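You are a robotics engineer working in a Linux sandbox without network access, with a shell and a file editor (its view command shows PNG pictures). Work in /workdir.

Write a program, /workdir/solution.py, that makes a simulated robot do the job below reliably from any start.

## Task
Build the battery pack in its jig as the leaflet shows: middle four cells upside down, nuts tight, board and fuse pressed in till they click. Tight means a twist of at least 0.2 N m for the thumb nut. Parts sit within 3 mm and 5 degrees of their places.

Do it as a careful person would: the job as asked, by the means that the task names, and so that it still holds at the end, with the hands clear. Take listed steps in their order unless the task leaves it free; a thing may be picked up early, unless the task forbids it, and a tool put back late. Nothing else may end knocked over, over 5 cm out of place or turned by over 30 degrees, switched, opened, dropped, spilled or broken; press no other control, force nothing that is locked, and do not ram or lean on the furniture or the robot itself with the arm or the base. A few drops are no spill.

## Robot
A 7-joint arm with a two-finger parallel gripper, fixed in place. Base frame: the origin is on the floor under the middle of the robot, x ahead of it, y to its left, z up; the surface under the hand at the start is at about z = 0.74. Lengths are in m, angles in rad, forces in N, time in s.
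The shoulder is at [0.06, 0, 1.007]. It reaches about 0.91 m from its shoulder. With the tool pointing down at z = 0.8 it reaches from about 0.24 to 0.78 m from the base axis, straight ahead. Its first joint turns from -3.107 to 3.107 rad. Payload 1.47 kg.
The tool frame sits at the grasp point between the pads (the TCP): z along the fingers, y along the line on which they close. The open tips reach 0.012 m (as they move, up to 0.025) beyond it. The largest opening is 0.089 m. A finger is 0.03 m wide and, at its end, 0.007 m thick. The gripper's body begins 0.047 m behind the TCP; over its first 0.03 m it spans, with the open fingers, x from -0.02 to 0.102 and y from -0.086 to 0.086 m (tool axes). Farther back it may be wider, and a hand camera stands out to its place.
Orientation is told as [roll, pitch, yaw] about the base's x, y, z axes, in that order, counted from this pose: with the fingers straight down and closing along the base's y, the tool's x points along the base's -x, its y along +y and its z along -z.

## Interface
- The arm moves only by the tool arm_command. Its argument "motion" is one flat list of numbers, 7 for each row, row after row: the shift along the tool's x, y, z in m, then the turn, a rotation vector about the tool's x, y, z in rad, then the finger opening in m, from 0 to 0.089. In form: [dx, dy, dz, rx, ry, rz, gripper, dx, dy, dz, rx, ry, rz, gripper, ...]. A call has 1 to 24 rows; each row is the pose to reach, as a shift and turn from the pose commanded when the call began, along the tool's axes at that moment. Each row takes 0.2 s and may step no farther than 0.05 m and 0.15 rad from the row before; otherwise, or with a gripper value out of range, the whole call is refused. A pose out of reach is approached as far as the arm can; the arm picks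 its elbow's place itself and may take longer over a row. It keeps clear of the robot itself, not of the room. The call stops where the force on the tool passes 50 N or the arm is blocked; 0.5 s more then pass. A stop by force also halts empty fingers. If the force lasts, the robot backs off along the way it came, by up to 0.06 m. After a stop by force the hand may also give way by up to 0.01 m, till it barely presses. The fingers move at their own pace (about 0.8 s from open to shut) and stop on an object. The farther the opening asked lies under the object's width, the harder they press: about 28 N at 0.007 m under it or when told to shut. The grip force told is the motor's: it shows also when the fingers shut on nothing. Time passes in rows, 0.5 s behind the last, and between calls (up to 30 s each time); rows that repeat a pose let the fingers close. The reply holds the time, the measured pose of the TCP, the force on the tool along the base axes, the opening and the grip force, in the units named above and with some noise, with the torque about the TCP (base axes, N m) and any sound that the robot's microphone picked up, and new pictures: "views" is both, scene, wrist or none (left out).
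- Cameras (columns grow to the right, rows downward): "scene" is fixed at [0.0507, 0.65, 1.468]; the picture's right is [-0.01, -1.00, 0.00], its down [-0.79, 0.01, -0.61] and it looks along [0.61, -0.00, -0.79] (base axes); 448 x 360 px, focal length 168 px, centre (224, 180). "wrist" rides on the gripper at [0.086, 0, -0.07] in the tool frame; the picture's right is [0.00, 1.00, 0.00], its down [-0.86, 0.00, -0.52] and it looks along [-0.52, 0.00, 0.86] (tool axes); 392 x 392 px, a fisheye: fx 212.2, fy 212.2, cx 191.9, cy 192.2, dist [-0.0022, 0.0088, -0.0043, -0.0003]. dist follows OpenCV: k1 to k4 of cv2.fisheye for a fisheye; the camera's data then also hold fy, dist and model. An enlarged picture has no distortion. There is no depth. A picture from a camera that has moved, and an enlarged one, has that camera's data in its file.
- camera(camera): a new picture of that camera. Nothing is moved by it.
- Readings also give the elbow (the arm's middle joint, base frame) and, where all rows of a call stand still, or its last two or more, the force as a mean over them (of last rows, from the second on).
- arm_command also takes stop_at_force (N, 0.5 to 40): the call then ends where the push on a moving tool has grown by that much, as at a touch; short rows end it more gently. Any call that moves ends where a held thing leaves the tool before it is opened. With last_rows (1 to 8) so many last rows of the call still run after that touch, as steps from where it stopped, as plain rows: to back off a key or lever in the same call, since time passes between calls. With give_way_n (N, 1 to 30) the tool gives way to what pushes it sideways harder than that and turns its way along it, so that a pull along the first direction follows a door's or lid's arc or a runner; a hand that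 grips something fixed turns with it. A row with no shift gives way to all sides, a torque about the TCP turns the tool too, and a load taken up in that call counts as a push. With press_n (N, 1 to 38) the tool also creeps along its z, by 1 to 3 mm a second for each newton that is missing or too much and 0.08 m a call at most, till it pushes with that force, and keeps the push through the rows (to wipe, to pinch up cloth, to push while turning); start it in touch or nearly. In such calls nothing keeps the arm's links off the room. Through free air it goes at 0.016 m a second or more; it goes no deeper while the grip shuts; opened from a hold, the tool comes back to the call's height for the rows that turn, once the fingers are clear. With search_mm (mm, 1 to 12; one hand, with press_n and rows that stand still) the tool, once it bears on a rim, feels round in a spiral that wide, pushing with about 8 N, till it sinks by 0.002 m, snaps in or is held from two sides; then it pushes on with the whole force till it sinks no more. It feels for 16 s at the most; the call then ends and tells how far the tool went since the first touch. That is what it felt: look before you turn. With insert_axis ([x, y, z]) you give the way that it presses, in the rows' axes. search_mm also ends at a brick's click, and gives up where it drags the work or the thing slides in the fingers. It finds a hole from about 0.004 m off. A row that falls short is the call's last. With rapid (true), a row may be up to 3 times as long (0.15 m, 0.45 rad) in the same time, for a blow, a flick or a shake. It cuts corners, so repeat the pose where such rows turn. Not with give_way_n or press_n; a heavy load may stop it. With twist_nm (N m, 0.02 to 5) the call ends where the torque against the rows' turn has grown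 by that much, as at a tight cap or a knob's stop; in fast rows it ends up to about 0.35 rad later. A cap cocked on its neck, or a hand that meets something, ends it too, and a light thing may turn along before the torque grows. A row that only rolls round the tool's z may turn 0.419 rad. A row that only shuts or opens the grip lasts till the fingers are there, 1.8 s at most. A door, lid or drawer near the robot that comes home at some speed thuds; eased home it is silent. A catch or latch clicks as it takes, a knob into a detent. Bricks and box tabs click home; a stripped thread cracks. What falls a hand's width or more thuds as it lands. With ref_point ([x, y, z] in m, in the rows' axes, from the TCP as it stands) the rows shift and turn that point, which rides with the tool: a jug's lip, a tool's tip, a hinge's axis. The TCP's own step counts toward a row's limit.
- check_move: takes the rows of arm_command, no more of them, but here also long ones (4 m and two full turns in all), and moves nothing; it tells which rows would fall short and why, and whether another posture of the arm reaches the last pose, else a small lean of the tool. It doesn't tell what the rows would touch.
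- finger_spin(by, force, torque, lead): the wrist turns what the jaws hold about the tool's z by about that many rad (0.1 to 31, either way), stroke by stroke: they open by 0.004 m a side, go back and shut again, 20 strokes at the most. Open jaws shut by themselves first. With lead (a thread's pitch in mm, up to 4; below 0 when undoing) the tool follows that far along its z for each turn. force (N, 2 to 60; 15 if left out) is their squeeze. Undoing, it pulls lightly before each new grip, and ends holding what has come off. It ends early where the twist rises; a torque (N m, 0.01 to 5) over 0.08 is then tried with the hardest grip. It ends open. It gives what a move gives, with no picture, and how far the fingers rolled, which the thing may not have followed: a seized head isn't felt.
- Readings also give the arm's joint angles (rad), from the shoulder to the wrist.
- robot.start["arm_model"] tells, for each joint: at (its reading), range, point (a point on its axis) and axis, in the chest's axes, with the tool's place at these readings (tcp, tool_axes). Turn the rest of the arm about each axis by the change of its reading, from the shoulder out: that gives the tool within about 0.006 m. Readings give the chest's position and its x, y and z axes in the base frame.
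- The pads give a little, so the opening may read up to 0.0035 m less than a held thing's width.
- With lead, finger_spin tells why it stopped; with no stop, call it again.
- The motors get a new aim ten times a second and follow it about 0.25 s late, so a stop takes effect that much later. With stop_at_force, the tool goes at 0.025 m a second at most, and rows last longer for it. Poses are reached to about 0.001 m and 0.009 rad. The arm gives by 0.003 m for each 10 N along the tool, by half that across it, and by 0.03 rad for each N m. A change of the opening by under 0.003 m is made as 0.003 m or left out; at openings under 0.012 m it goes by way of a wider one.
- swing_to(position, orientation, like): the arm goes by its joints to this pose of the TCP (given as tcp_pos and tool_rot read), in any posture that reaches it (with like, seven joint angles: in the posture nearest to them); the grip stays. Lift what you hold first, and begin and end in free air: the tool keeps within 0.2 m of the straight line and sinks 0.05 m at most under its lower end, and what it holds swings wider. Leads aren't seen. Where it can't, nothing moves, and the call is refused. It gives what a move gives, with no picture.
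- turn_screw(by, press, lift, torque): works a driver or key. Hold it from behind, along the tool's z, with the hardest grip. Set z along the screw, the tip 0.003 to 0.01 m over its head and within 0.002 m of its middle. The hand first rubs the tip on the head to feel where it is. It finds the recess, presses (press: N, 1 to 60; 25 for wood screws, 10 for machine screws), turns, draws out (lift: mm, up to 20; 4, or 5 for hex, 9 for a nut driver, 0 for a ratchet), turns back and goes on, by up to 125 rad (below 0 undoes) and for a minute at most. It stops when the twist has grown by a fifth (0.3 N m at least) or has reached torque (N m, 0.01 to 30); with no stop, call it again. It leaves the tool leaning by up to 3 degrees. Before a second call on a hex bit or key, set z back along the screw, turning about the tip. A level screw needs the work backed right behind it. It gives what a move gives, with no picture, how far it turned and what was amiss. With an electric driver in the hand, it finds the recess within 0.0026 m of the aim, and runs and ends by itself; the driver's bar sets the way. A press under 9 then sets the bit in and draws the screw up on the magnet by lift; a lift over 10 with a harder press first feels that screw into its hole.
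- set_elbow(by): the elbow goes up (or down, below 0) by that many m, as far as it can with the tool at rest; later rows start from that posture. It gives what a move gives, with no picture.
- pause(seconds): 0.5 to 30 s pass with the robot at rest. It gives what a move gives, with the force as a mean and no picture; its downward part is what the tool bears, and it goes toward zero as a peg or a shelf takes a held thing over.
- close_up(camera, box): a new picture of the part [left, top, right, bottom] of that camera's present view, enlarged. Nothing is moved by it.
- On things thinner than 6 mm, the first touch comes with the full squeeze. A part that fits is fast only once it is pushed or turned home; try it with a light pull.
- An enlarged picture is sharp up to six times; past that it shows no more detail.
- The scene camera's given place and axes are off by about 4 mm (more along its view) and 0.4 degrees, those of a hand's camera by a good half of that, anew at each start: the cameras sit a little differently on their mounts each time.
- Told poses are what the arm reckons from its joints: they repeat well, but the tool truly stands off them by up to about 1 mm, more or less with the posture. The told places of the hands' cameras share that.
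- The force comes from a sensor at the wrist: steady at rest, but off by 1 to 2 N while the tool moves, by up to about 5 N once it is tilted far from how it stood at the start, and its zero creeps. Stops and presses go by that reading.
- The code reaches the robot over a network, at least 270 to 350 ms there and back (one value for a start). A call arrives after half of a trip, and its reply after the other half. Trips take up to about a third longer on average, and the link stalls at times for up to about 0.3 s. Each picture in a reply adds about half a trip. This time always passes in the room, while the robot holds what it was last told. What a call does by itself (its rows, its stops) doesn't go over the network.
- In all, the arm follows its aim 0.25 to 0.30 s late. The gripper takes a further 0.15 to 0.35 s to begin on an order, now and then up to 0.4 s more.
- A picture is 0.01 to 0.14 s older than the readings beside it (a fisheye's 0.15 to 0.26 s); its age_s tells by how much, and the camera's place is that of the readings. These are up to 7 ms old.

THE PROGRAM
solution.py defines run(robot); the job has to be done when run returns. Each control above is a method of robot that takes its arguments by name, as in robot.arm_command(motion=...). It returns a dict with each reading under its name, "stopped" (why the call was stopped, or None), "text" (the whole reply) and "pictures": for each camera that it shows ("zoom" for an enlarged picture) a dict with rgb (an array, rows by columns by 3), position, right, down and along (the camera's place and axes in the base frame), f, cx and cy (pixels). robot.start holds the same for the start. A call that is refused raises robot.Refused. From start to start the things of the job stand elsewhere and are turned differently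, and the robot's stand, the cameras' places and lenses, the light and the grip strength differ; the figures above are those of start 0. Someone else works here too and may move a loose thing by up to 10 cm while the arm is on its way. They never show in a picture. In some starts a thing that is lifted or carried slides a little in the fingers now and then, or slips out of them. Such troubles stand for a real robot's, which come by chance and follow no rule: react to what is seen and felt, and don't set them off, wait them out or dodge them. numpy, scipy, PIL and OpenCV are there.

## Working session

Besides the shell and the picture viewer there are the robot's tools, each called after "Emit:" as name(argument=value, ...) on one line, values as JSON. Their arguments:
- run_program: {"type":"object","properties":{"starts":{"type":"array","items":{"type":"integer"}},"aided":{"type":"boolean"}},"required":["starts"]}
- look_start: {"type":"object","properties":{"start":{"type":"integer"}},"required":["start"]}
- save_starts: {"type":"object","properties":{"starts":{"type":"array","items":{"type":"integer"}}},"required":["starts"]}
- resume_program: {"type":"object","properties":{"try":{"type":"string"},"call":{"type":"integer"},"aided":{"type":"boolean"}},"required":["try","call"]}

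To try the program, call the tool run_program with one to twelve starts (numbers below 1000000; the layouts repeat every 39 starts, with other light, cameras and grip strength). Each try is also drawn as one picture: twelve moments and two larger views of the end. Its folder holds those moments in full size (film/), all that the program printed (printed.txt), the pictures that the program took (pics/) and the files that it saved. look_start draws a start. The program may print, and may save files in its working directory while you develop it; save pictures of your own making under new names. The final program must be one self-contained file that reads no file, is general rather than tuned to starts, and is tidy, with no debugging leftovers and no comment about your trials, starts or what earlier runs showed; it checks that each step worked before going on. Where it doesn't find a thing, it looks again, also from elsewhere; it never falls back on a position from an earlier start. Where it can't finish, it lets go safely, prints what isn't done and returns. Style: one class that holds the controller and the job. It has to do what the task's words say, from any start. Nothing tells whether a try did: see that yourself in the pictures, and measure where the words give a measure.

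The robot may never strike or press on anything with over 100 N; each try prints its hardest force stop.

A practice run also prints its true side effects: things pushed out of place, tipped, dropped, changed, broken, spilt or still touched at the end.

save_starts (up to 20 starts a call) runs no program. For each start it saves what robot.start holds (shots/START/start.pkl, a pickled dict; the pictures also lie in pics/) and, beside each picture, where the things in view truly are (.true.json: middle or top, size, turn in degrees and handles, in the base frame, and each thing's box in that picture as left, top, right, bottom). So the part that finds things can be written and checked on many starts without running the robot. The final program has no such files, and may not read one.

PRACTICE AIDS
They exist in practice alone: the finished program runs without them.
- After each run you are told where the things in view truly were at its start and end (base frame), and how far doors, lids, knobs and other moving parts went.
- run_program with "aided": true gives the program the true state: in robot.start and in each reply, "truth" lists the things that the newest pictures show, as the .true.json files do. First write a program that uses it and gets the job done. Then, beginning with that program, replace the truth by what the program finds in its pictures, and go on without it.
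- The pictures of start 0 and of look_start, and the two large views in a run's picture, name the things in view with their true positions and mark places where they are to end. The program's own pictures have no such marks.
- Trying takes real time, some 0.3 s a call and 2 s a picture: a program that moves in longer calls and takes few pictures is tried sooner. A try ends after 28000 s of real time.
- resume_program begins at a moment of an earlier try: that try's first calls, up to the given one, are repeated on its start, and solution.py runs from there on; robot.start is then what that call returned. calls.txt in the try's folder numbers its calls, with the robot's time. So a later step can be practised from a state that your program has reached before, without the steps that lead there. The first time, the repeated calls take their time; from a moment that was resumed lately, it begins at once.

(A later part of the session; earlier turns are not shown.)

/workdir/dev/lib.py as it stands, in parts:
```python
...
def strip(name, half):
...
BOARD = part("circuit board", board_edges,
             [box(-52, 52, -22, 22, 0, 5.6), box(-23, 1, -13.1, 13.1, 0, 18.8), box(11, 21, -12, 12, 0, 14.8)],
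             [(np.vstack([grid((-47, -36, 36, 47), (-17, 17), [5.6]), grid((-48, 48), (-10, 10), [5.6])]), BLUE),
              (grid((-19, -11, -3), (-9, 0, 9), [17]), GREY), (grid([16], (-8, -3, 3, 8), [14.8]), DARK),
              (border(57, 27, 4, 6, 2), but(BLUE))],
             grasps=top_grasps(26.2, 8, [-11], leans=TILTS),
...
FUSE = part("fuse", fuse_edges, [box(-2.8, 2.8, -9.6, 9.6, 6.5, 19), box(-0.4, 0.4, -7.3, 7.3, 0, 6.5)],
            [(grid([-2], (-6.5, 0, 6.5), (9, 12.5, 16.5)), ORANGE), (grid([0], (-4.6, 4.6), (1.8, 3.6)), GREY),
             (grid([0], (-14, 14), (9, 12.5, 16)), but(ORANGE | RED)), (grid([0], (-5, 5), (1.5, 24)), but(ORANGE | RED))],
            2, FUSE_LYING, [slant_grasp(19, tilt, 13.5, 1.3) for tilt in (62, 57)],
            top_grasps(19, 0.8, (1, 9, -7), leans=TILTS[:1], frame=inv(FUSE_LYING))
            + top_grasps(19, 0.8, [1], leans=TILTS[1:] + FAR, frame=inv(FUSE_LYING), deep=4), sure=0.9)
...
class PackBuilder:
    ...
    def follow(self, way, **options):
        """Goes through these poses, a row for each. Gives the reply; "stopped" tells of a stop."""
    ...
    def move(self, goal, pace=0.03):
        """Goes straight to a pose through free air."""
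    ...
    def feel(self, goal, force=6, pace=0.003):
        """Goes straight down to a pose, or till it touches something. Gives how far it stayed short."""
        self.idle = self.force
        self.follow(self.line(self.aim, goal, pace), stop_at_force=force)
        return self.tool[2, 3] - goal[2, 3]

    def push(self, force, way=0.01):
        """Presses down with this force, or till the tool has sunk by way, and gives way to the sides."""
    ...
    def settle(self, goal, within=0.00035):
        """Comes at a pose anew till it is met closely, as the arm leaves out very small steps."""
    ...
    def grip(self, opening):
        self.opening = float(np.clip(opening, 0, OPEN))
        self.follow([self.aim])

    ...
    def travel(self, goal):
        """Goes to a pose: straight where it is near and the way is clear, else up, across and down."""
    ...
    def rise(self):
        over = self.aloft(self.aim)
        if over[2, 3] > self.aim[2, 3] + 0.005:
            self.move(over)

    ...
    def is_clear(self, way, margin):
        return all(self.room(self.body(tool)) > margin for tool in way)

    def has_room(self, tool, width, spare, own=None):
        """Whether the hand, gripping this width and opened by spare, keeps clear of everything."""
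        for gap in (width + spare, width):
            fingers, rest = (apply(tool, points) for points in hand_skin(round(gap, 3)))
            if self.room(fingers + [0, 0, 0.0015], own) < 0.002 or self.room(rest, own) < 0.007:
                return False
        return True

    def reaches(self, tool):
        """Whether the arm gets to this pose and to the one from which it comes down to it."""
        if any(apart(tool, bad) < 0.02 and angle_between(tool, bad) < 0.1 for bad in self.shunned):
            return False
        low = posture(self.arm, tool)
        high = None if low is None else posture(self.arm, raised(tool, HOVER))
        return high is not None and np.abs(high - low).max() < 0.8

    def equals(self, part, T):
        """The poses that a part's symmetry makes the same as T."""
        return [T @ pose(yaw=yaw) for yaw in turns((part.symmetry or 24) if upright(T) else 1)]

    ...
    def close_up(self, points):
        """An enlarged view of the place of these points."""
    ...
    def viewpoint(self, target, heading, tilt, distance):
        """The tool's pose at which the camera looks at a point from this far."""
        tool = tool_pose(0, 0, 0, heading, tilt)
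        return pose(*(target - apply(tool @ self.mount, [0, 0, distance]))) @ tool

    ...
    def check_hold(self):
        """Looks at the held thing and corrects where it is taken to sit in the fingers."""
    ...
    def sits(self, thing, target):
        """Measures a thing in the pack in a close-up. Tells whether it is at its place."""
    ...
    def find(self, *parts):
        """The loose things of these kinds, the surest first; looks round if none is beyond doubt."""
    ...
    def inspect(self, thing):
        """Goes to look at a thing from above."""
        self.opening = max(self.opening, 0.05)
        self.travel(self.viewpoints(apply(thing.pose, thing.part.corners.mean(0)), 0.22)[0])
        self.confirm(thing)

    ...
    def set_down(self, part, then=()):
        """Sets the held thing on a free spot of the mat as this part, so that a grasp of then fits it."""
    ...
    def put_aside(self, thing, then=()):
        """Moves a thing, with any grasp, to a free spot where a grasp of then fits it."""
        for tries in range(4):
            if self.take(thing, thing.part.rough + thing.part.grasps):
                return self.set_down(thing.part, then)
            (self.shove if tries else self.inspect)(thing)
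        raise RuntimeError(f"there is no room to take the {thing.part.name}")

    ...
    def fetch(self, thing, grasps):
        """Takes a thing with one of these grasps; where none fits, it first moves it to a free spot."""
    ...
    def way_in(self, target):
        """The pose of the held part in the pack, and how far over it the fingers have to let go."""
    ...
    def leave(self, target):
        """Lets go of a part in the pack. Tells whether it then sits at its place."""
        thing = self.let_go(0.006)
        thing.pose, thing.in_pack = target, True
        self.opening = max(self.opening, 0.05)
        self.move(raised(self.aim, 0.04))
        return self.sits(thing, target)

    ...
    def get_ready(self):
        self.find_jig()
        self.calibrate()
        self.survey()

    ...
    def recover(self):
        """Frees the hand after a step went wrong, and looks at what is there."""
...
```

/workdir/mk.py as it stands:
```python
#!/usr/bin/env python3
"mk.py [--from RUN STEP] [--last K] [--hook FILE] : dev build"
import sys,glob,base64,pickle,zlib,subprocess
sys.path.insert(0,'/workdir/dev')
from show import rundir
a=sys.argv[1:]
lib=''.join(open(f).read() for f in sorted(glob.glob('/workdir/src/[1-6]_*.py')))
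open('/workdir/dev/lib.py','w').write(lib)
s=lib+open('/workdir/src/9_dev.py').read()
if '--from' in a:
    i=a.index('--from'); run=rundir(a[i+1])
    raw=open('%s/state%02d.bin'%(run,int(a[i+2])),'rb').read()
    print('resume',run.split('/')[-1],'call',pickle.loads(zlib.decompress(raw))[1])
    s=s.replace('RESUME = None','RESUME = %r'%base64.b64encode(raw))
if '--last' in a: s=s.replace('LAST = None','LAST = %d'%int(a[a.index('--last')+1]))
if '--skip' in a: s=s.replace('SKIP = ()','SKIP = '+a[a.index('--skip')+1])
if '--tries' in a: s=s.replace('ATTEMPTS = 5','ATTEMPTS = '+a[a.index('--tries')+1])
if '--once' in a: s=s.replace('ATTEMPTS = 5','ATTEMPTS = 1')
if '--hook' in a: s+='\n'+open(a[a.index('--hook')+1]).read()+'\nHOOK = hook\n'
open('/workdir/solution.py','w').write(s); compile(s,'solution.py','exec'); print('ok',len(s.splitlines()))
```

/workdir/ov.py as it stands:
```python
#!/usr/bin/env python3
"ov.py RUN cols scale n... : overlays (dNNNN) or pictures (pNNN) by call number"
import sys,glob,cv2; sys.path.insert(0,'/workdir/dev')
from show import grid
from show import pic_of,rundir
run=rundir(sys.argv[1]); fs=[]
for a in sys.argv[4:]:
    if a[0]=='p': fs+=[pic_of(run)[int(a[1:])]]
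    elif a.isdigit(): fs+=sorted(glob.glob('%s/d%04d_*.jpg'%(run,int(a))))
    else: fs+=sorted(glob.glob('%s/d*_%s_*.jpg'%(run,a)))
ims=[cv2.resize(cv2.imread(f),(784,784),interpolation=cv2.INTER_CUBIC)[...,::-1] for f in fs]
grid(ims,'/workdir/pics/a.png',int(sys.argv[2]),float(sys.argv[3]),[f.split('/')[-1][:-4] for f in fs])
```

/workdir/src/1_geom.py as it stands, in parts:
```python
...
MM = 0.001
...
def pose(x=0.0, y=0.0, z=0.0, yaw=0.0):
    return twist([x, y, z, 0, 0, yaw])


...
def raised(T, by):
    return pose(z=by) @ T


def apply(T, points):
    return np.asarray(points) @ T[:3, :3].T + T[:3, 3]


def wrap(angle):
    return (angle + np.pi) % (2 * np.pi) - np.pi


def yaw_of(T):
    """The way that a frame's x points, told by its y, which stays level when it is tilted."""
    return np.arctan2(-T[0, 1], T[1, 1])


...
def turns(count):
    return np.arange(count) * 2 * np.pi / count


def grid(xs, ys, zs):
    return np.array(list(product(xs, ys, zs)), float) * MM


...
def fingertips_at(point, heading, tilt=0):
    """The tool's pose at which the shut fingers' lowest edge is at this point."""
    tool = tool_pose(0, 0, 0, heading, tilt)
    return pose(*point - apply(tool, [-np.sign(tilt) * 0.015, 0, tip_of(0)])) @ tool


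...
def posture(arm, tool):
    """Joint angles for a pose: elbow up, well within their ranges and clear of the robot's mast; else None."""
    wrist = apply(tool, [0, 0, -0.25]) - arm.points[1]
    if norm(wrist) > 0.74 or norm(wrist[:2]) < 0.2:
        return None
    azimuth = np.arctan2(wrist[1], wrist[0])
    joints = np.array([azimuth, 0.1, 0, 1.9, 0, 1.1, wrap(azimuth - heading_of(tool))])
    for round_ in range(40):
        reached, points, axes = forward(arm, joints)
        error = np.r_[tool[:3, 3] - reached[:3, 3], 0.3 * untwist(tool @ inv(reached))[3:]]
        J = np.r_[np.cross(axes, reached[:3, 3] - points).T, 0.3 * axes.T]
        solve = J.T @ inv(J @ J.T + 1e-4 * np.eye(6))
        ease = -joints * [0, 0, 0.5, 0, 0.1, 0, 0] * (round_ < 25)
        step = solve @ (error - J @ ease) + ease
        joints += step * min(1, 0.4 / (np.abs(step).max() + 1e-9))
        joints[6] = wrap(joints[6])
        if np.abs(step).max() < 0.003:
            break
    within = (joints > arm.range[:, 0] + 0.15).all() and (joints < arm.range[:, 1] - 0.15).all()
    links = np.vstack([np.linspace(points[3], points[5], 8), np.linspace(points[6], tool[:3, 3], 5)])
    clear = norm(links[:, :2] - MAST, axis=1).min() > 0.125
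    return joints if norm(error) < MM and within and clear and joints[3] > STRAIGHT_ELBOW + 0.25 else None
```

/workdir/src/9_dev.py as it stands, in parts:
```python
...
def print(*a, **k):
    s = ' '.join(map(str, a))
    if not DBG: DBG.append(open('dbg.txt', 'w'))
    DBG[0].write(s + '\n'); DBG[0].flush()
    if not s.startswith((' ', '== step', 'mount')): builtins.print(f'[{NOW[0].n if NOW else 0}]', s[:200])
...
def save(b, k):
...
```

```bash
cd /workdir && sed -i 's/axis=1).min() > 0.125/axis=1).min() > 0.11/' src/1_geom.py && cat > dev/h5.py <<'E'
def hook(b):
    b.get_ready(); save(b, 1)
    board = b.find(BOARD)[0]
    b.put_aside(board); b.rise()
    b.inspect(board)
    for turn in (0, np.pi / 2):
        tool = b.viewpoint(apply(board.pose, [0.016, 0, 0.015]), yaw_of(board.pose) + turn, 31, 0.135)
        if not b.reaches(tool): tool = b.viewpoint(apply(board.pose, [0.016, 0, 0.015]), yaw_of(board.pose) + turn + np.pi, 31, 0.135)
        if b.reaches(tool) and b.is_clear([tool], 0.003):
            b.opening = 0.06; b.travel(tool); b.close_up(apply(board.pose, grid((6, 26), (-12, 12), [15]))); print('socket picture', b.robot.n)
    b.inspect(board)
    seat = board.pose @ pose(0.016, 0, 0.0083)
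    R = board.pose[:3, :3]
    f = b.find(FUSE)[0]; b.fetch(f, FUSE.grasps)
    target, drop = b.way_in(raised(seat, 0.002)); target = raised(target, -0.002)
    for _ in range(2):
        b.travel(raised(target @ b.grasp.tool, 0.0145)); b.check_hold()
    b.close_up(apply(seat, grid((-6, 6), (-12, 12), (6, 30))))
    goal0 = target @ b.grasp.tool
    def probe(x, y):
        goal = pose(*R @ [x * MM, y * MM, 0]) @ goal0
        b.settle(raised(goal, 0.011))
        rel = lambda: ((b.tool - goal0)[:3, 3] @ R * 1000).round(1).tolist()
        a = rel()
        b.feel(raised(b.aim, -0.009), 3, 0.0015); t = rel()
        b.push(6); p = rel(); F = ((b.force - b.idle) @ R).round(1).tolist()
        b.move(raised(b.aim, 0.006))
        print('  P', x, y, 'from', a[:2], 'touch', t, 'push', p, F, b.clicked, b.robot.n)
        return p[2]
    b.clicked = False
    xs = np.arange(-3, 3.1, 0.75)
    zs = [probe(x, 0) for x in xs]
    best = xs[int(np.argmin(zs))]
    b.check_hold()
    ys = np.arange(-3, 3.1, 1)
    zy = [probe(best, y) for y in ys]
    print('x', np.round(zs, 1), 'y', np.round(zy, 1))
    b.move(raised(goal0, 0.0145)); b.check_hold()
    goal = pose(*R @ [(best + 1.3) * MM, (ys[int(np.argmin(zy))] + 1) * MM, 0]) @ goal0
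    b.settle(raised(goal, 0.011)); b.feel(raised(b.aim, -0.009), 3, 0.0015)
    r = b.follow([b.aim] * 2, press_n=12, search_mm=3, insert_axis=(np.array([0, 0, -1]) @ b.aim[:3, :3]).tolist())
    print('search', ((b.tool - goal0)[:3, 3] @ R * 1000).round(1), b.clicked); builtins.print(r['text'][:600])
    b.aim = b.tool; b.push(0)
    b.check_hold()
    print('sits', b.leave(target), b.robot.n)
E
./mk.py --hook dev/h5.py
```

```text
ok 1937
```

Emit:
run_program(starts=[2,9,12,0], aided=true)

```text
start 2: the program ran to its end; ended at 382 s after 240 calls; force stops 0; side effects: none; picture: runs/019_start2/film.png
truly, at the start (base frame, m): round cell middle [0.099, 0.587, 0.779], turned -116.0 degrees; round cell middle [0.128, 0.557, 0.779], turned -69.0 degrees; round cell middle [0.157, 0.526, 0.779], turned -22.0 degrees; round cell middle [0.186, 0.496, 0.779], turned -115.0 degrees; round cell middle [0.13, 0.616, 0.779], turned -68.0 degrees; round cell middle [0.159, 0.586, 0.779], turned -21.0 degrees; round cell middle [0.188, 0.555, 0.779], turned -114.0 degrees; round cell middle [0.217, 0.525, 0.779], turned -67.0 degrees; round cell middle [0.219, 0.734, 0.775], turned -152.0 degrees; round cell middle [0.189, 0.615, 0.779], turned -113.0 degrees; round cell middle [0.218, 0.584, 0.779], turned -66.0 degrees; round cell middle [0.247, 0.554, 0.779], turned -19.0 degrees; upper cell holder middle [0.482, 0.062, 0.747], turned -30.0 degrees; long copper strip middle [0.256, 0.298, 0.75], turned 121.0 degrees; short copper strip middle [0.395, 0.484, 0.75], turned 51.0 degrees; clamp lid middle [0.53, 0.177, 0.76], turned -45.0 degrees
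truly, at the end (base frame, m): round cell middle [0.099, 0.587, 0.779], turned -116.0 degrees; round cell middle [0.128, 0.557, 0.779], turned -69.0 degrees; round cell middle [0.157, 0.526, 0.779], turned -22.0 degrees; round cell middle [0.186, 0.496, 0.779], turned -115.0 degrees; round cell middle [0.13, 0.616, 0.779], turned -68.0 degrees; round cell middle [0.159, 0.586, 0.779], turned -21.0 degrees; round cell middle [0.188, 0.555, 0.779], turned -114.0 degrees; round cell middle [0.217, 0.525, 0.779], turned -67.0 degrees; round cell middle [0.219, 0.734, 0.775], turned -152.0 degrees; round cell middle [0.189, 0.615, 0.779], turned -113.0 degrees; round cell middle [0.218, 0.584, 0.779], turned -66.0 degrees; round cell middle [0.247, 0.554, 0.779], turned -19.0 degrees; upper cell holder middle [0.482, 0.062, 0.747], turned -30.0 degrees; long copper strip middle [0.256, 0.298, 0.75], turned 121.0 degrees; short copper strip middle [0.395, 0.484, 0.75], turned 51.0 degrees; clamp lid middle [0.53, 0.177, 0.76], turned -45.0 degrees
[50] socket picture 50
[54] socket picture 54
[226] x [11.5 11.3 11.4 11.5 11.5 11.8 11.3 11.2 11.3] y [11.5 11.7 11.5 11.3 11.5 11.4 11.2]
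[232] search [ 0.4  0.6 11.3] False
t: 372.5
tcp_pos: [0.5605, 0.3532, 0.788]
tool_rot: [-0.016, -0.496, 1.567]
contact_force: [1.3, 0.9, 6.3]
mean force: [0.53, -0.05, 7.09]
ft_torque: [0.05, -0.09, 0.05]
finger_gap: 0.0191
gripper_force: 27.8
joint angles: [0.403, 0.597, 0.141, 1.859, 0.712, 0.536, 1.497]
elbow: [0.2481, 0.0878, 1.22]
joints allow a turn about the tool's z of: [1.745, -5.585]
the tool went since the first touch: [0.0025, -0.003, -0.0001]
chest position: [-0.0001, -0.0, 1.0068]
chest axes: [[1.0, 0.0, 0.0002], [0.0, 1.0, 0.0001], [-0.0002, -0.0001, 1.0]]
[240] sits False 240

start 9: the program ran to its end; ended at 366 s after 224 calls; force stops 0; side effects: none; picture: runs/019_start9/film.png
truly, at the start (base frame, m): round cell middle [0.106, 0.547, 0.779], turned -105.0 degrees; round cell middle [0.141, 0.523, 0.779], turned -58.0 degrees; round cell middle [0.175, 0.499, 0.779], turned -11.0 degrees; round cell middle [0.209, 0.475, 0.779], turned -104.0 degrees; round cell middle [0.13, 0.582, 0.779], turned -57.0 degrees; round cell middle [0.165, 0.558, 0.779], turned -10.0 degrees; round cell middle [0.199, 0.534, 0.779], turned -103.0 degrees; round cell middle [0.244, 0.388, 0.775], turned 128.0 degrees; round cell middle [0.396, 0.698, 0.775], turned 174.0 degrees; round cell middle [0.189, 0.592, 0.779], turned -102.0 degrees; round cell middle [0.223, 0.568, 0.779], turned -55.0 degrees; round cell middle [0.258, 0.544, 0.779], turned -8.0 degrees; upper cell holder middle [0.5, 0.07, 0.747], turned -62.0 degrees; long copper strip middle [0.37, 0.261, 0.75], turned -32.0 degrees; short copper strip middle [0.526, 0.393, 0.75], turned -113.0 degrees; clamp lid middle [0.636, 0.091, 0.76], turned -50.0 degrees
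truly, at the end (base frame, m): round cell middle [0.106, 0.547, 0.779], turned -105.0 degrees; round cell middle [0.141, 0.523, 0.779], turned -58.0 degrees; round cell middle [0.175, 0.499, 0.779], turned -11.0 degrees; round cell middle [0.209, 0.475, 0.779], turned -104.0 degrees; round cell middle [0.13, 0.582, 0.779], turned -57.0 degrees; round cell middle [0.165, 0.558, 0.779], turned -10.0 degrees; round cell middle [0.199, 0.534, 0.779], turned -103.0 degrees; round cell middle [0.244, 0.388, 0.775], turned 128.0 degrees; round cell middle [0.396, 0.698, 0.775], turned 174.0 degrees; round cell middle [0.189, 0.592, 0.779], turned -102.0 degrees; round cell middle [0.223, 0.568, 0.779], turned -55.0 degrees; round cell middle [0.258, 0.544, 0.779], turned -8.0 degrees; upper cell holder middle [0.5, 0.07, 0.747], turned -62.0 degrees; long copper strip middle [0.37, 0.261, 0.75], turned -32.0 degrees; short copper strip middle [0.526, 0.393, 0.75], turned -113.0 degrees; clamp lid middle [0.636, 0.091, 0.76], turned -50.0 degrees
[52] socket picture 52
[212] x [6.6 6.8 6.5 6.6 5.7 6.5 6.6 6.1 6.3] y [5.7 5.6 4.8 4.5 5.4 5.7 5.7]
[217] search [-3.9  0.1  1.1] False
t: 358.0
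tcp_pos: [0.4911, 0.4435, 0.7761]
tool_rot: [-0.017, -0.536, 2.632]
contact_force: [-0.2, -0.1, 2.3]
mean force: [0.07, -0.33, 7.1]
ft_torque: [0.01, 0.1, 0.0]
finger_gap: 0.0188
gripper_force: 28.8
joint angles: [0.559, 0.908, 0.112, 1.288, 0.436, 1.203, 0.939]
elbow: [0.28, 0.144, 1.1461]
joints allow a turn about the tool's z of: [2.269, -4.538]
the tool went since the first touch: [-0.0052, 0.001, -0.0044]
chest position: [0.0, 0.0001, 1.0069]
chest axes: [[1.0, 0.0, 0.0], [0.0, 1.0, 0.0], [0.0, 0.0, 1.0]]
stopped in row 2: it sank and bears again, or is held from two sides; the c
[224] sits False 224

start 12: the program crashed; ended at 170 s after 94 calls; force stops 0; side effects: none; picture: runs/019_start12/film.png
truly, at the start (base frame, m): round cell middle [0.186, 0.641, 0.779], turned -132.0 degrees; round cell middle [0.206, 0.604, 0.779], turned -85.0 degrees; round cell middle [0.226, 0.567, 0.779], turned -38.0 degrees; round cell middle [0.246, 0.53, 0.779], turned -131.0 degrees; round cell middle [0.223, 0.661, 0.779], turned -84.0 degrees; round cell middle [0.243, 0.624, 0.779], turned -37.0 degrees; round cell middle [0.263, 0.587, 0.779], turned -130.0 degrees; round cell middle [0.282, 0.55, 0.779], turned -83.0 degrees; round cell middle [0.26, 0.68, 0.779], turned -36.0 degrees; round cell middle [0.28, 0.644, 0.779], turned -129.0 degrees; round cell middle [0.299, 0.607, 0.779], turned -82.0 degrees; round cell middle [0.319, 0.57, 0.779], turned -35.0 degrees; upper cell holder middle [0.612, -0.006, 0.747], turned 143.0 degrees; long copper strip middle [0.37, 0.309, 0.75], turned -10.0 degrees; short copper strip middle [0.501, 0.465, 0.75], turned 114.0 degrees; clamp lid middle [0.596, 0.141, 0.76], turned -43.0 degrees
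truly, at the end (base frame, m): round cell middle [0.186, 0.641, 0.779], turned -132.0 degrees; round cell middle [0.206, 0.604, 0.779], turned -85.0 degrees; round cell middle [0.226, 0.567, 0.779], turned -38.0 degrees; round cell middle [0.246, 0.53, 0.779], turned -131.0 degrees; round cell middle [0.223, 0.661, 0.779], turned -84.0 degrees; round cell middle [0.243, 0.624, 0.779], turned -37.0 degrees; round cell middle [0.263, 0.587, 0.779], turned -130.0 degrees; round cell middle [0.282, 0.55, 0.779], turned -83.0 degrees; round cell middle [0.26, 0.68, 0.779], turned -36.0 degrees; round cell middle [0.28, 0.644, 0.779], turned -129.0 degrees; round cell middle [0.299, 0.607, 0.779], turned -82.0 degrees; round cell middle [0.319, 0.57, 0.779], turned -35.0 degrees; upper cell holder middle [0.612, -0.006, 0.747], turned 143.0 degrees; long copper strip middle [0.37, 0.309, 0.75], turned -10.0 degrees; short copper strip middle [0.501, 0.465, 0.75], turned 114.0 degrees; clamp lid middle [0.596, 0.141, 0.76], turned -43.0 degrees
[51] socket picture 51
[55] socket picture 55
Traceback (most recent call last):
  File "solution.py", line 1875, in run
    return HOOK(b)
  File "solution.py", line 1907, in hook
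    b.travel(raised(target @ b.grasp.tool, 0.0145)); b.check_hold()
    ~~~~~~~~^^^^^^^^^^^^^^^^^^^^^^^^^^^^^^^^^^^^^^^
  File "solution.py", line 949, in travel
    self.swing(self.aloft(goal))
    ~~~~~~~~~~^^^^^^^^^^^^^^^^^^
  File "solution.py", line 931, in swing
    self.follow([self.aim])
    ~~~~~~~~~~~^^^^^^^^^^^^
  File "solution.py", line 853, in follow
    raise RuntimeError(f"the {name} slipped out of the fingers")
RuntimeError: the fuse slipped out of the fingers

start 0: the program crashed; ended at 153 s after 85 calls; force stops 0; side effects: cp fuse is still touched; picture: runs/019_start0/film.png
truly, at the start (base frame, m): round cell middle [0.093, 0.596, 0.779], turned -106.0 degrees; round cell middle [0.127, 0.572, 0.779], turned -59.0 degrees; round cell middle [0.162, 0.547, 0.779], turned -12.0 degrees; round cell middle [0.196, 0.522, 0.779], turned -105.0 degrees; round cell middle [0.118, 0.63, 0.779], turned -58.0 degrees; round cell middle [0.152, 0.606, 0.779], turned -11.0 degrees; round cell middle [0.186, 0.581, 0.779], turned -104.0 degrees; round cell middle [0.22, 0.556, 0.779], turned -57.0 degrees; round cell middle [0.143, 0.664, 0.779], turned -10.0 degrees; round cell middle [0.177, 0.64, 0.779], turned -103.0 degrees; round cell middle [0.211, 0.615, 0.779], turned -56.0 degrees; round cell middle [0.245, 0.59, 0.779], turned -9.0 degrees; upper cell holder middle [0.539, 0.018, 0.747], turned 132.0 degrees; long copper strip middle [0.378, 0.516, 0.75], turned 134.0 degrees; short copper strip middle [0.393, 0.2, 0.75], turned -179.0 degrees; clamp lid middle [0.566, 0.155, 0.76], turned -38.0 degrees
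truly, at the end (base frame, m): round cell middle [0.093, 0.596, 0.779], turned -106.0 degrees; round cell middle [0.127, 0.572, 0.779], turned -59.0 degrees; round cell middle [0.162, 0.547, 0.779], turned -12.0 degrees; round cell middle [0.196, 0.522, 0.779], turned -105.0 degrees; round cell middle [0.118, 0.63, 0.779], turned -58.0 degrees; round cell middle [0.152, 0.606, 0.779], turned -11.0 degrees; round cell middle [0.186, 0.581, 0.779], turned -104.0 degrees; round cell middle [0.22, 0.556, 0.779], turned -57.0 degrees; round cell middle [0.143, 0.664, 0.779], turned -10.0 degrees; round cell middle [0.177, 0.64, 0.779], turned -103.0 degrees; round cell middle [0.211, 0.615, 0.779], turned -56.0 degrees; round cell middle [0.245, 0.59, 0.779], turned -9.0 degrees; upper cell holder middle [0.539, 0.018, 0.747], turned 132.0 degrees; long copper strip middle [0.378, 0.516, 0.75], turned 134.0 degrees; short copper strip middle [0.393, 0.2, 0.75], turned -179.0 degrees; clamp lid middle [0.566, 0.155, 0.76], turned -38.0 degrees
[50] socket picture 50
[54] socket picture 54
Traceback (most recent call last):
  File "solution.py", line 1875, in run
    return HOOK(b)
  File "solution.py", line 1905, in hook
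    target, drop = b.way_in(raised(seat, 0.002)); target = raised(target, -0.002)
                   ~~~~~~~~^^^^^^^^^^^^^^^^^^^^^
  File "solution.py", line 1521, in way_in
    raise RuntimeError(f"there is no way to put the {self.held.part.name} in")
RuntimeError: there is no way to put the fuse in
```

```bash
cd /workdir; grep -E "  P |hold|measure" runs/019_start9/dbg.txt | cut -c1-170; cat runs/019_start2/fits.txt | cut -c1-150; ./ov.py 19.2 3 0.7 p50 p54 hold sits; cp pics/a.png pics/b.png;  ./ov.py 19.9 3 0.7 p52 hold sits
```

```text
  P -3.0 0 from [-3.0, 0.2] touch [-3.0, 0.7, 6.6] push [-2.8, -0.1, 6.6] [0.6, -0.2, 4.2] False 95
  P -2.25 0 from [-2.5, 0.3] touch [-2.2, 0.5, 6.8] push [-2.2, 0.5, 6.8] [-0.2, -1.1, 4.3] False 102
  P -1.5 0 from [-1.4, 0.5] touch [-1.1, 0.4, 6.6] push [-1.1, -0.2, 6.5] [-0.5, -1.1, 4.1] False 109
  P -0.75 0 from [-0.6, 0.1] touch [-0.2, 0.7, 6.6] push [-0.2, 0.7, 6.6] [0.5, -1.3, 4.3] False 116
  P 0.0 0 from [0.2, 0.3] touch [0.5, 0.8, 6.5] push [0.1, 0.6, 5.7] [0.8, -0.6, 4.0] False 124
  P 0.75 0 from [1.2, 0.1] touch [1.5, 0.1, 6.6] push [1.2, 0.6, 6.5] [0.8, -1.4, 4.5] False 132
  P 1.5 0 from [1.9, 0.2] touch [1.9, 0.4, 6.7] push [1.2, 0.6, 6.6] [0.6, -0.4, 4.3] False 142
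  P 2.25 0 from [2.2, -0.1] touch [2.6, 0.2, 6.2] push [2.0, 0.3, 6.1] [0.9, -0.4, 4.3] False 150
  P 3.0 0 from [2.9, 0.1] touch [2.9, 0.8, 6.3] push [2.9, 0.6, 6.3] [0.1, 0.5, 3.7] False 157
  P 0.0 -3.0 from [-0.2, -2.7] touch [-0.3, -2.3, 6.2] push [-0.8, -2.2, 5.7] [0.6, -0.4, 3.7] False 163
  P 0.0 -2.0 from [-0.6, -2.1] touch [-0.6, -1.7, 6.2] push [-0.4, -2.1, 5.6] [-0.3, 0.1, 3.7] False 175
  P 0.0 -1.0 from [-0.2, -0.8] touch [-0.2, -0.6, 5.9] push [0.2, -0.4, 4.8] [0.7, -1.8, 5.7] False 185
  P 0.0 0.0 from [0.2, -0.3] touch [0.2, -0.0, 5.3] push [0.2, -0.0, 4.5] [0.3, 1.1, 3.7] False 190
  P 0.0 1.0 from [-0.2, 0.8] touch [0.4, 1.5, 5.5] push [0.5, 1.5, 5.4] [0.6, -2.0, 5.7] False 201
  P 0.0 2.0 from [0.1, 1.7] touch [0.4, 2.3, 5.8] push [-0.1, 2.5, 5.7] [0.6, -0.8, 4.0] False 207
  P 0.0 3.0 from [0.2, 2.9] touch [0.7, 3.5, 5.8] push [0.8, 3.5, 5.7] [0.8, -1.2, 4.3] False 212
  [220] hold fuse share 0.69 change [-2.3 -0.  -0.5] [-0.4 -1.6  0.1] at [0.4664 0.4581 0.7633]
  [16] jig jig share 0.73 change [-3.7  0.2  0.6] [-0. -0.  0.] at [0.3613 0.4174 0.7911]
  [30] measure circuit board share 0.90 change [-0.6  0.4  0. ] [ 0.  -0.   0.3] at [0.7767 0.2953 0.7494]
  [39] hold circuit board share 0.81 change [-0.6  0.  -1.9] [-0.3  0.5  0. ] at [0.5615 0.3593 0.8107]
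  [48] measure circuit board share 0.90 change [1.1 0.9 0. ] [-0.  0. -0.] at [0.5611 0.3609 0.7494]
  [57] measure circuit board share 0.98 change [-0.2 -0.1  0. ] [-0.  0.  0.] at [0.5609 0.3608 0.7495]
  [62] measure fuse share 1.00 change [1. 1. 0.] [0.  0.  4.9] at [0.544  0.2682 0.7421]
  [71] hold fuse share 0.81 change [-2.   0.2  0.3] [ 0.  -1.1 -0.1] at [0.341  0.1961 0.8023]
  [80] measure fuse share 0.98 change [0.5 2.1 0. ] [-0.  -0.   0.5] at [0.3404 0.1996 0.7421]
  [89] hold fuse share 0.78 change [-0.5  0.2 -0.6] [-0.  -0.1  0. ] at [0.5614 0.3765 0.7728]
  [93] hold fuse share 0.87 change [ 0.   0.  -0.1] [-0.  0.  0.] at [0.5609 0.3765 0.7722]
  [168] hold fuse share 0.87 change [ 0.  -0.  -0.1] [-0.  0.  0.] at [0.5615 0.3798 0.7755]
  [228] hold fuse share 0.91 change [ 0.   0.  -0.1] [-0.  0.  0.] at [0.5619 0.3763 0.7713]
  [235] hold fuse share 0.93 change [ 0.  -0.  -0.1] [-0.  0.  0.] at [0.5612 0.3768 0.7691]
  [240] sits fuse share 0.12 change [ 0.  0. -0.] [-0.  0.  0.] at [0.5609 0.3768 0.7579]
```

View /workdir/pics/b.png

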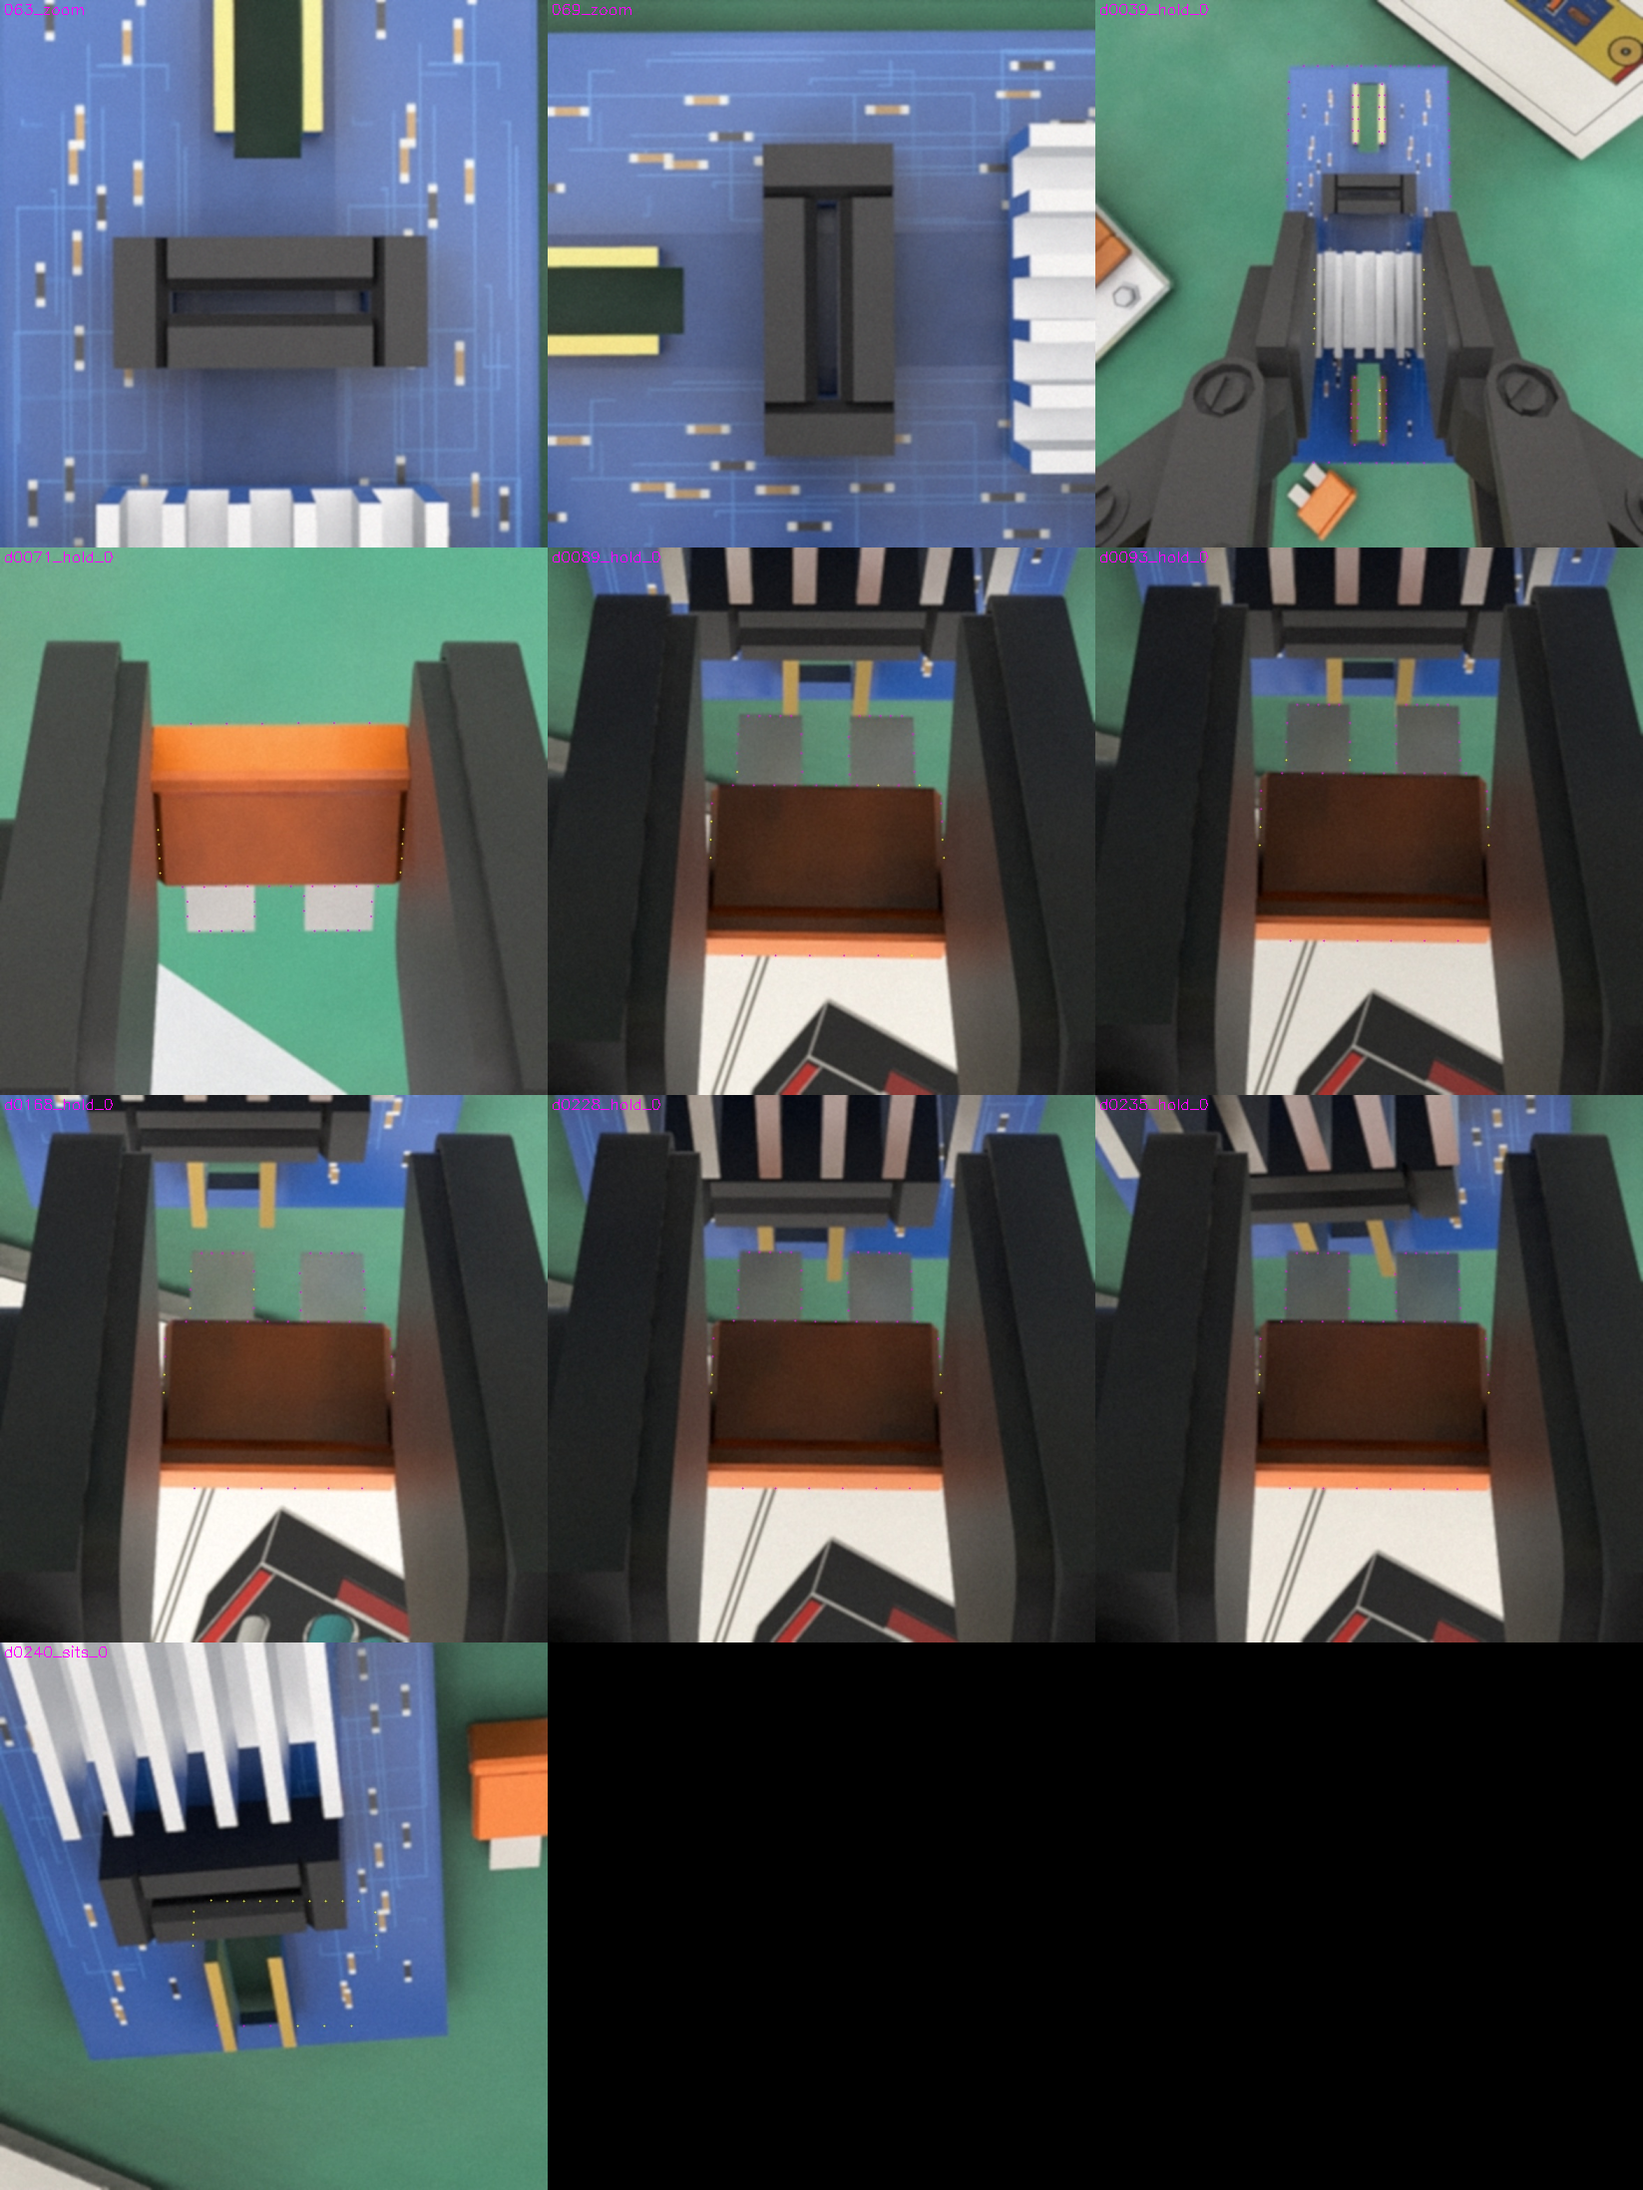

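```bash
cd /workdir && python3 - <<'E'
import re,ast
for run in ('018_start2','018_start9','018_start12','018_start3','018_start8','019_start12'):
    out=[];last=0
    for l in open(f'runs/{run}/log.txt'):
        if l[0]=='#': continue
        n,name,rest=l.split(' ',2); r=ast.literal_eval(rest.split(' -> ')[1].strip())
        g=r.get('gripper_force')
        if g is not None and g>5 and abs(g-last)>3: out.append(f"{n}{name[:2]}:{g:.0f}/{r['finger_gap']*1000:.0f}"); last=g
        if 'left the' in str(r.get('stopped')): out.append(f'<{n} SLIP>')
    print(run,' '.join(out))
E
cat > dev/h5.py <<'E'
def hook(b):
    b.get_ready(); save(b, 1)
    board = b.find(BOARD)[0]
    b.fetch(board, BOARD.grasps)
    all_places = b.places_for
    def places(part, then):
        for T in all_places(part, then):
            s = T @ pose(0.016, 0, 0.0083)
            if abs(wrap(yaw_of(T) - yaw_of(b.jig.pose))) < 0.6 and any(b.reaches(E @ FUSE.grasps[0].tool) and b.has_room(raised(E @ FUSE.grasps[0].tool, 0.002), 0.019, 0.02) and (E @ FUSE.grasps[0].tool)[:3, 0] @ T[:3, 0] > 0 for E in b.equals(FUSE, s)): yield T
    b.places_for = places
    b.set_down(BOARD); del b.places_for
    b.rise(); b.inspect(board)
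    seat = board.pose @ pose(0.016, 0, 0.0083)
    R = board.pose[:3, :3]
    for _ in range(3):
        try:
            f = b.find(FUSE)[0]; b.fetch(f, FUSE.grasps)
            target = max(b.equals(FUSE, seat), key=lambda E: (E @ b.grasp.tool)[:3, 0] @ R[:, 0])
            for _ in range(2):
                b.travel(raised(target @ b.grasp.tool, 0.0145)); b.check_hold()
            break
        except RuntimeError as e: print(e); b.recover()
    zoom = lambda: (b.close_up(apply(seat, grid((-6, 6), (-12, 12), (4, 22)))), b.robot.n)[1]
    goal0 = target @ b.grasp.tool
    rel = lambda: ((b.tool - goal0)[:3, 3] @ R * 1000).round(1).tolist()
    frc = lambda: ((b.force - b.idle) @ R).round(1).tolist()
    def probe(x, y, top=7):
        goal = pose(*R @ [x * MM, y * MM, 0]) @ goal0
        b.settle(raised(goal, 0.010), 0.0003); a = rel()
        b.feel(raised(b.aim, -0.008), 2, 0.0015); t = rel()
        b.push(top); p = rel(); F = frc()
        n = zoom() if abs(x) + abs(y) < 1.7 else 0
        b.move(raised(b.aim, 0.006))
        print('  P', x, y, 'from', a[:2], 'touch', t, 'push', p, F, b.clicked, n)
        return p[2]
    b.clicked = False
    xs = np.arange(-1.6, 1.7, 0.8); zs = [probe(x, 0) for x in xs]; bx = xs[int(np.argmin(zs))]
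    ys = np.arange(-2.4, 2.5, 0.8); zy = [probe(bx, y) for y in ys]; by = ys[int(np.argmin(zy))]
    xs = bx + np.arange(-1.6, 1.7, 0.8); zs = [probe(x, by) for x in xs]; bx = xs[int(np.argmin(zs))]
    b.move(raised(goal0, 0.0145)); b.check_hold()
    b.settle(raised(pose(*R @ [bx * MM, by * MM, 0]) @ goal0, 0.010), 0.0003); b.feel(raised(b.aim, -0.008), 2, 0.0015)
    for force in (5, 8, 11, 13):
        b.push(force); print('  F', rel(), frc(), b.clicked)
    b.push(0); print('  F', rel(), frc(), b.clicked, zoom())
    print('  sits', b.leave(target), b.robot.n, ((f.pose - target)[:3, 3] @ R * 1000).round(1))
    tools = [fingertips_at(apply(target, [0, 0, 0.019]), yaw_of(seat) + turn) for turn in turns(2)]
    goal0 = next(t for t in tools if b.reaches(t))
    b.grip(0); b.travel(raised(goal0, 0.015)); b.feel(raised(goal0, -0.005), 2, 0.002)
    for force in range(5, 42, 4):
        b.push(force); print('  T', rel(), frc(), b.clicked)
        if b.clicked: break
    b.push(0); b.move(raised(b.aim, 0.03)); b.grip(0.05); b.move(raised(b.aim, 0.03))
    print('sits', b.sits(f, target), b.robot.n, ((f.pose - target)[:3, 3] @ R * 1000).round(1))
E
./mk.py --hook dev/h5.py
```

```text
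018_start2 33ar:28/21 461ar:24/2 528ar:28/56 706ar:20/19 732ar:28/18
018_start9 35ar:28/21 357ar:24/2 402ar:28/56 524ar:22/19
018_start12 30ar:21/21 354ar:25/56 <416 SLIP> 472ar:22/26 529ar:25/44 546ar:22/26
018_start3 33ar:28/21 <131 SLIP> <274 SLIP> 378ar:24/2 420ar:28/56 563ar:20/19 566sw:28/18
018_start8 30ar:28/21 <86 SLIP> 367ar:24/2 369ar:20/0 <369 SLIP> 377ar:24/2 426ar:27/56 567ar:21/19 <570 SLIP>
019_start12 31ar:25/44 73ar:21/19 <92 SLIP>
ok 1945
```

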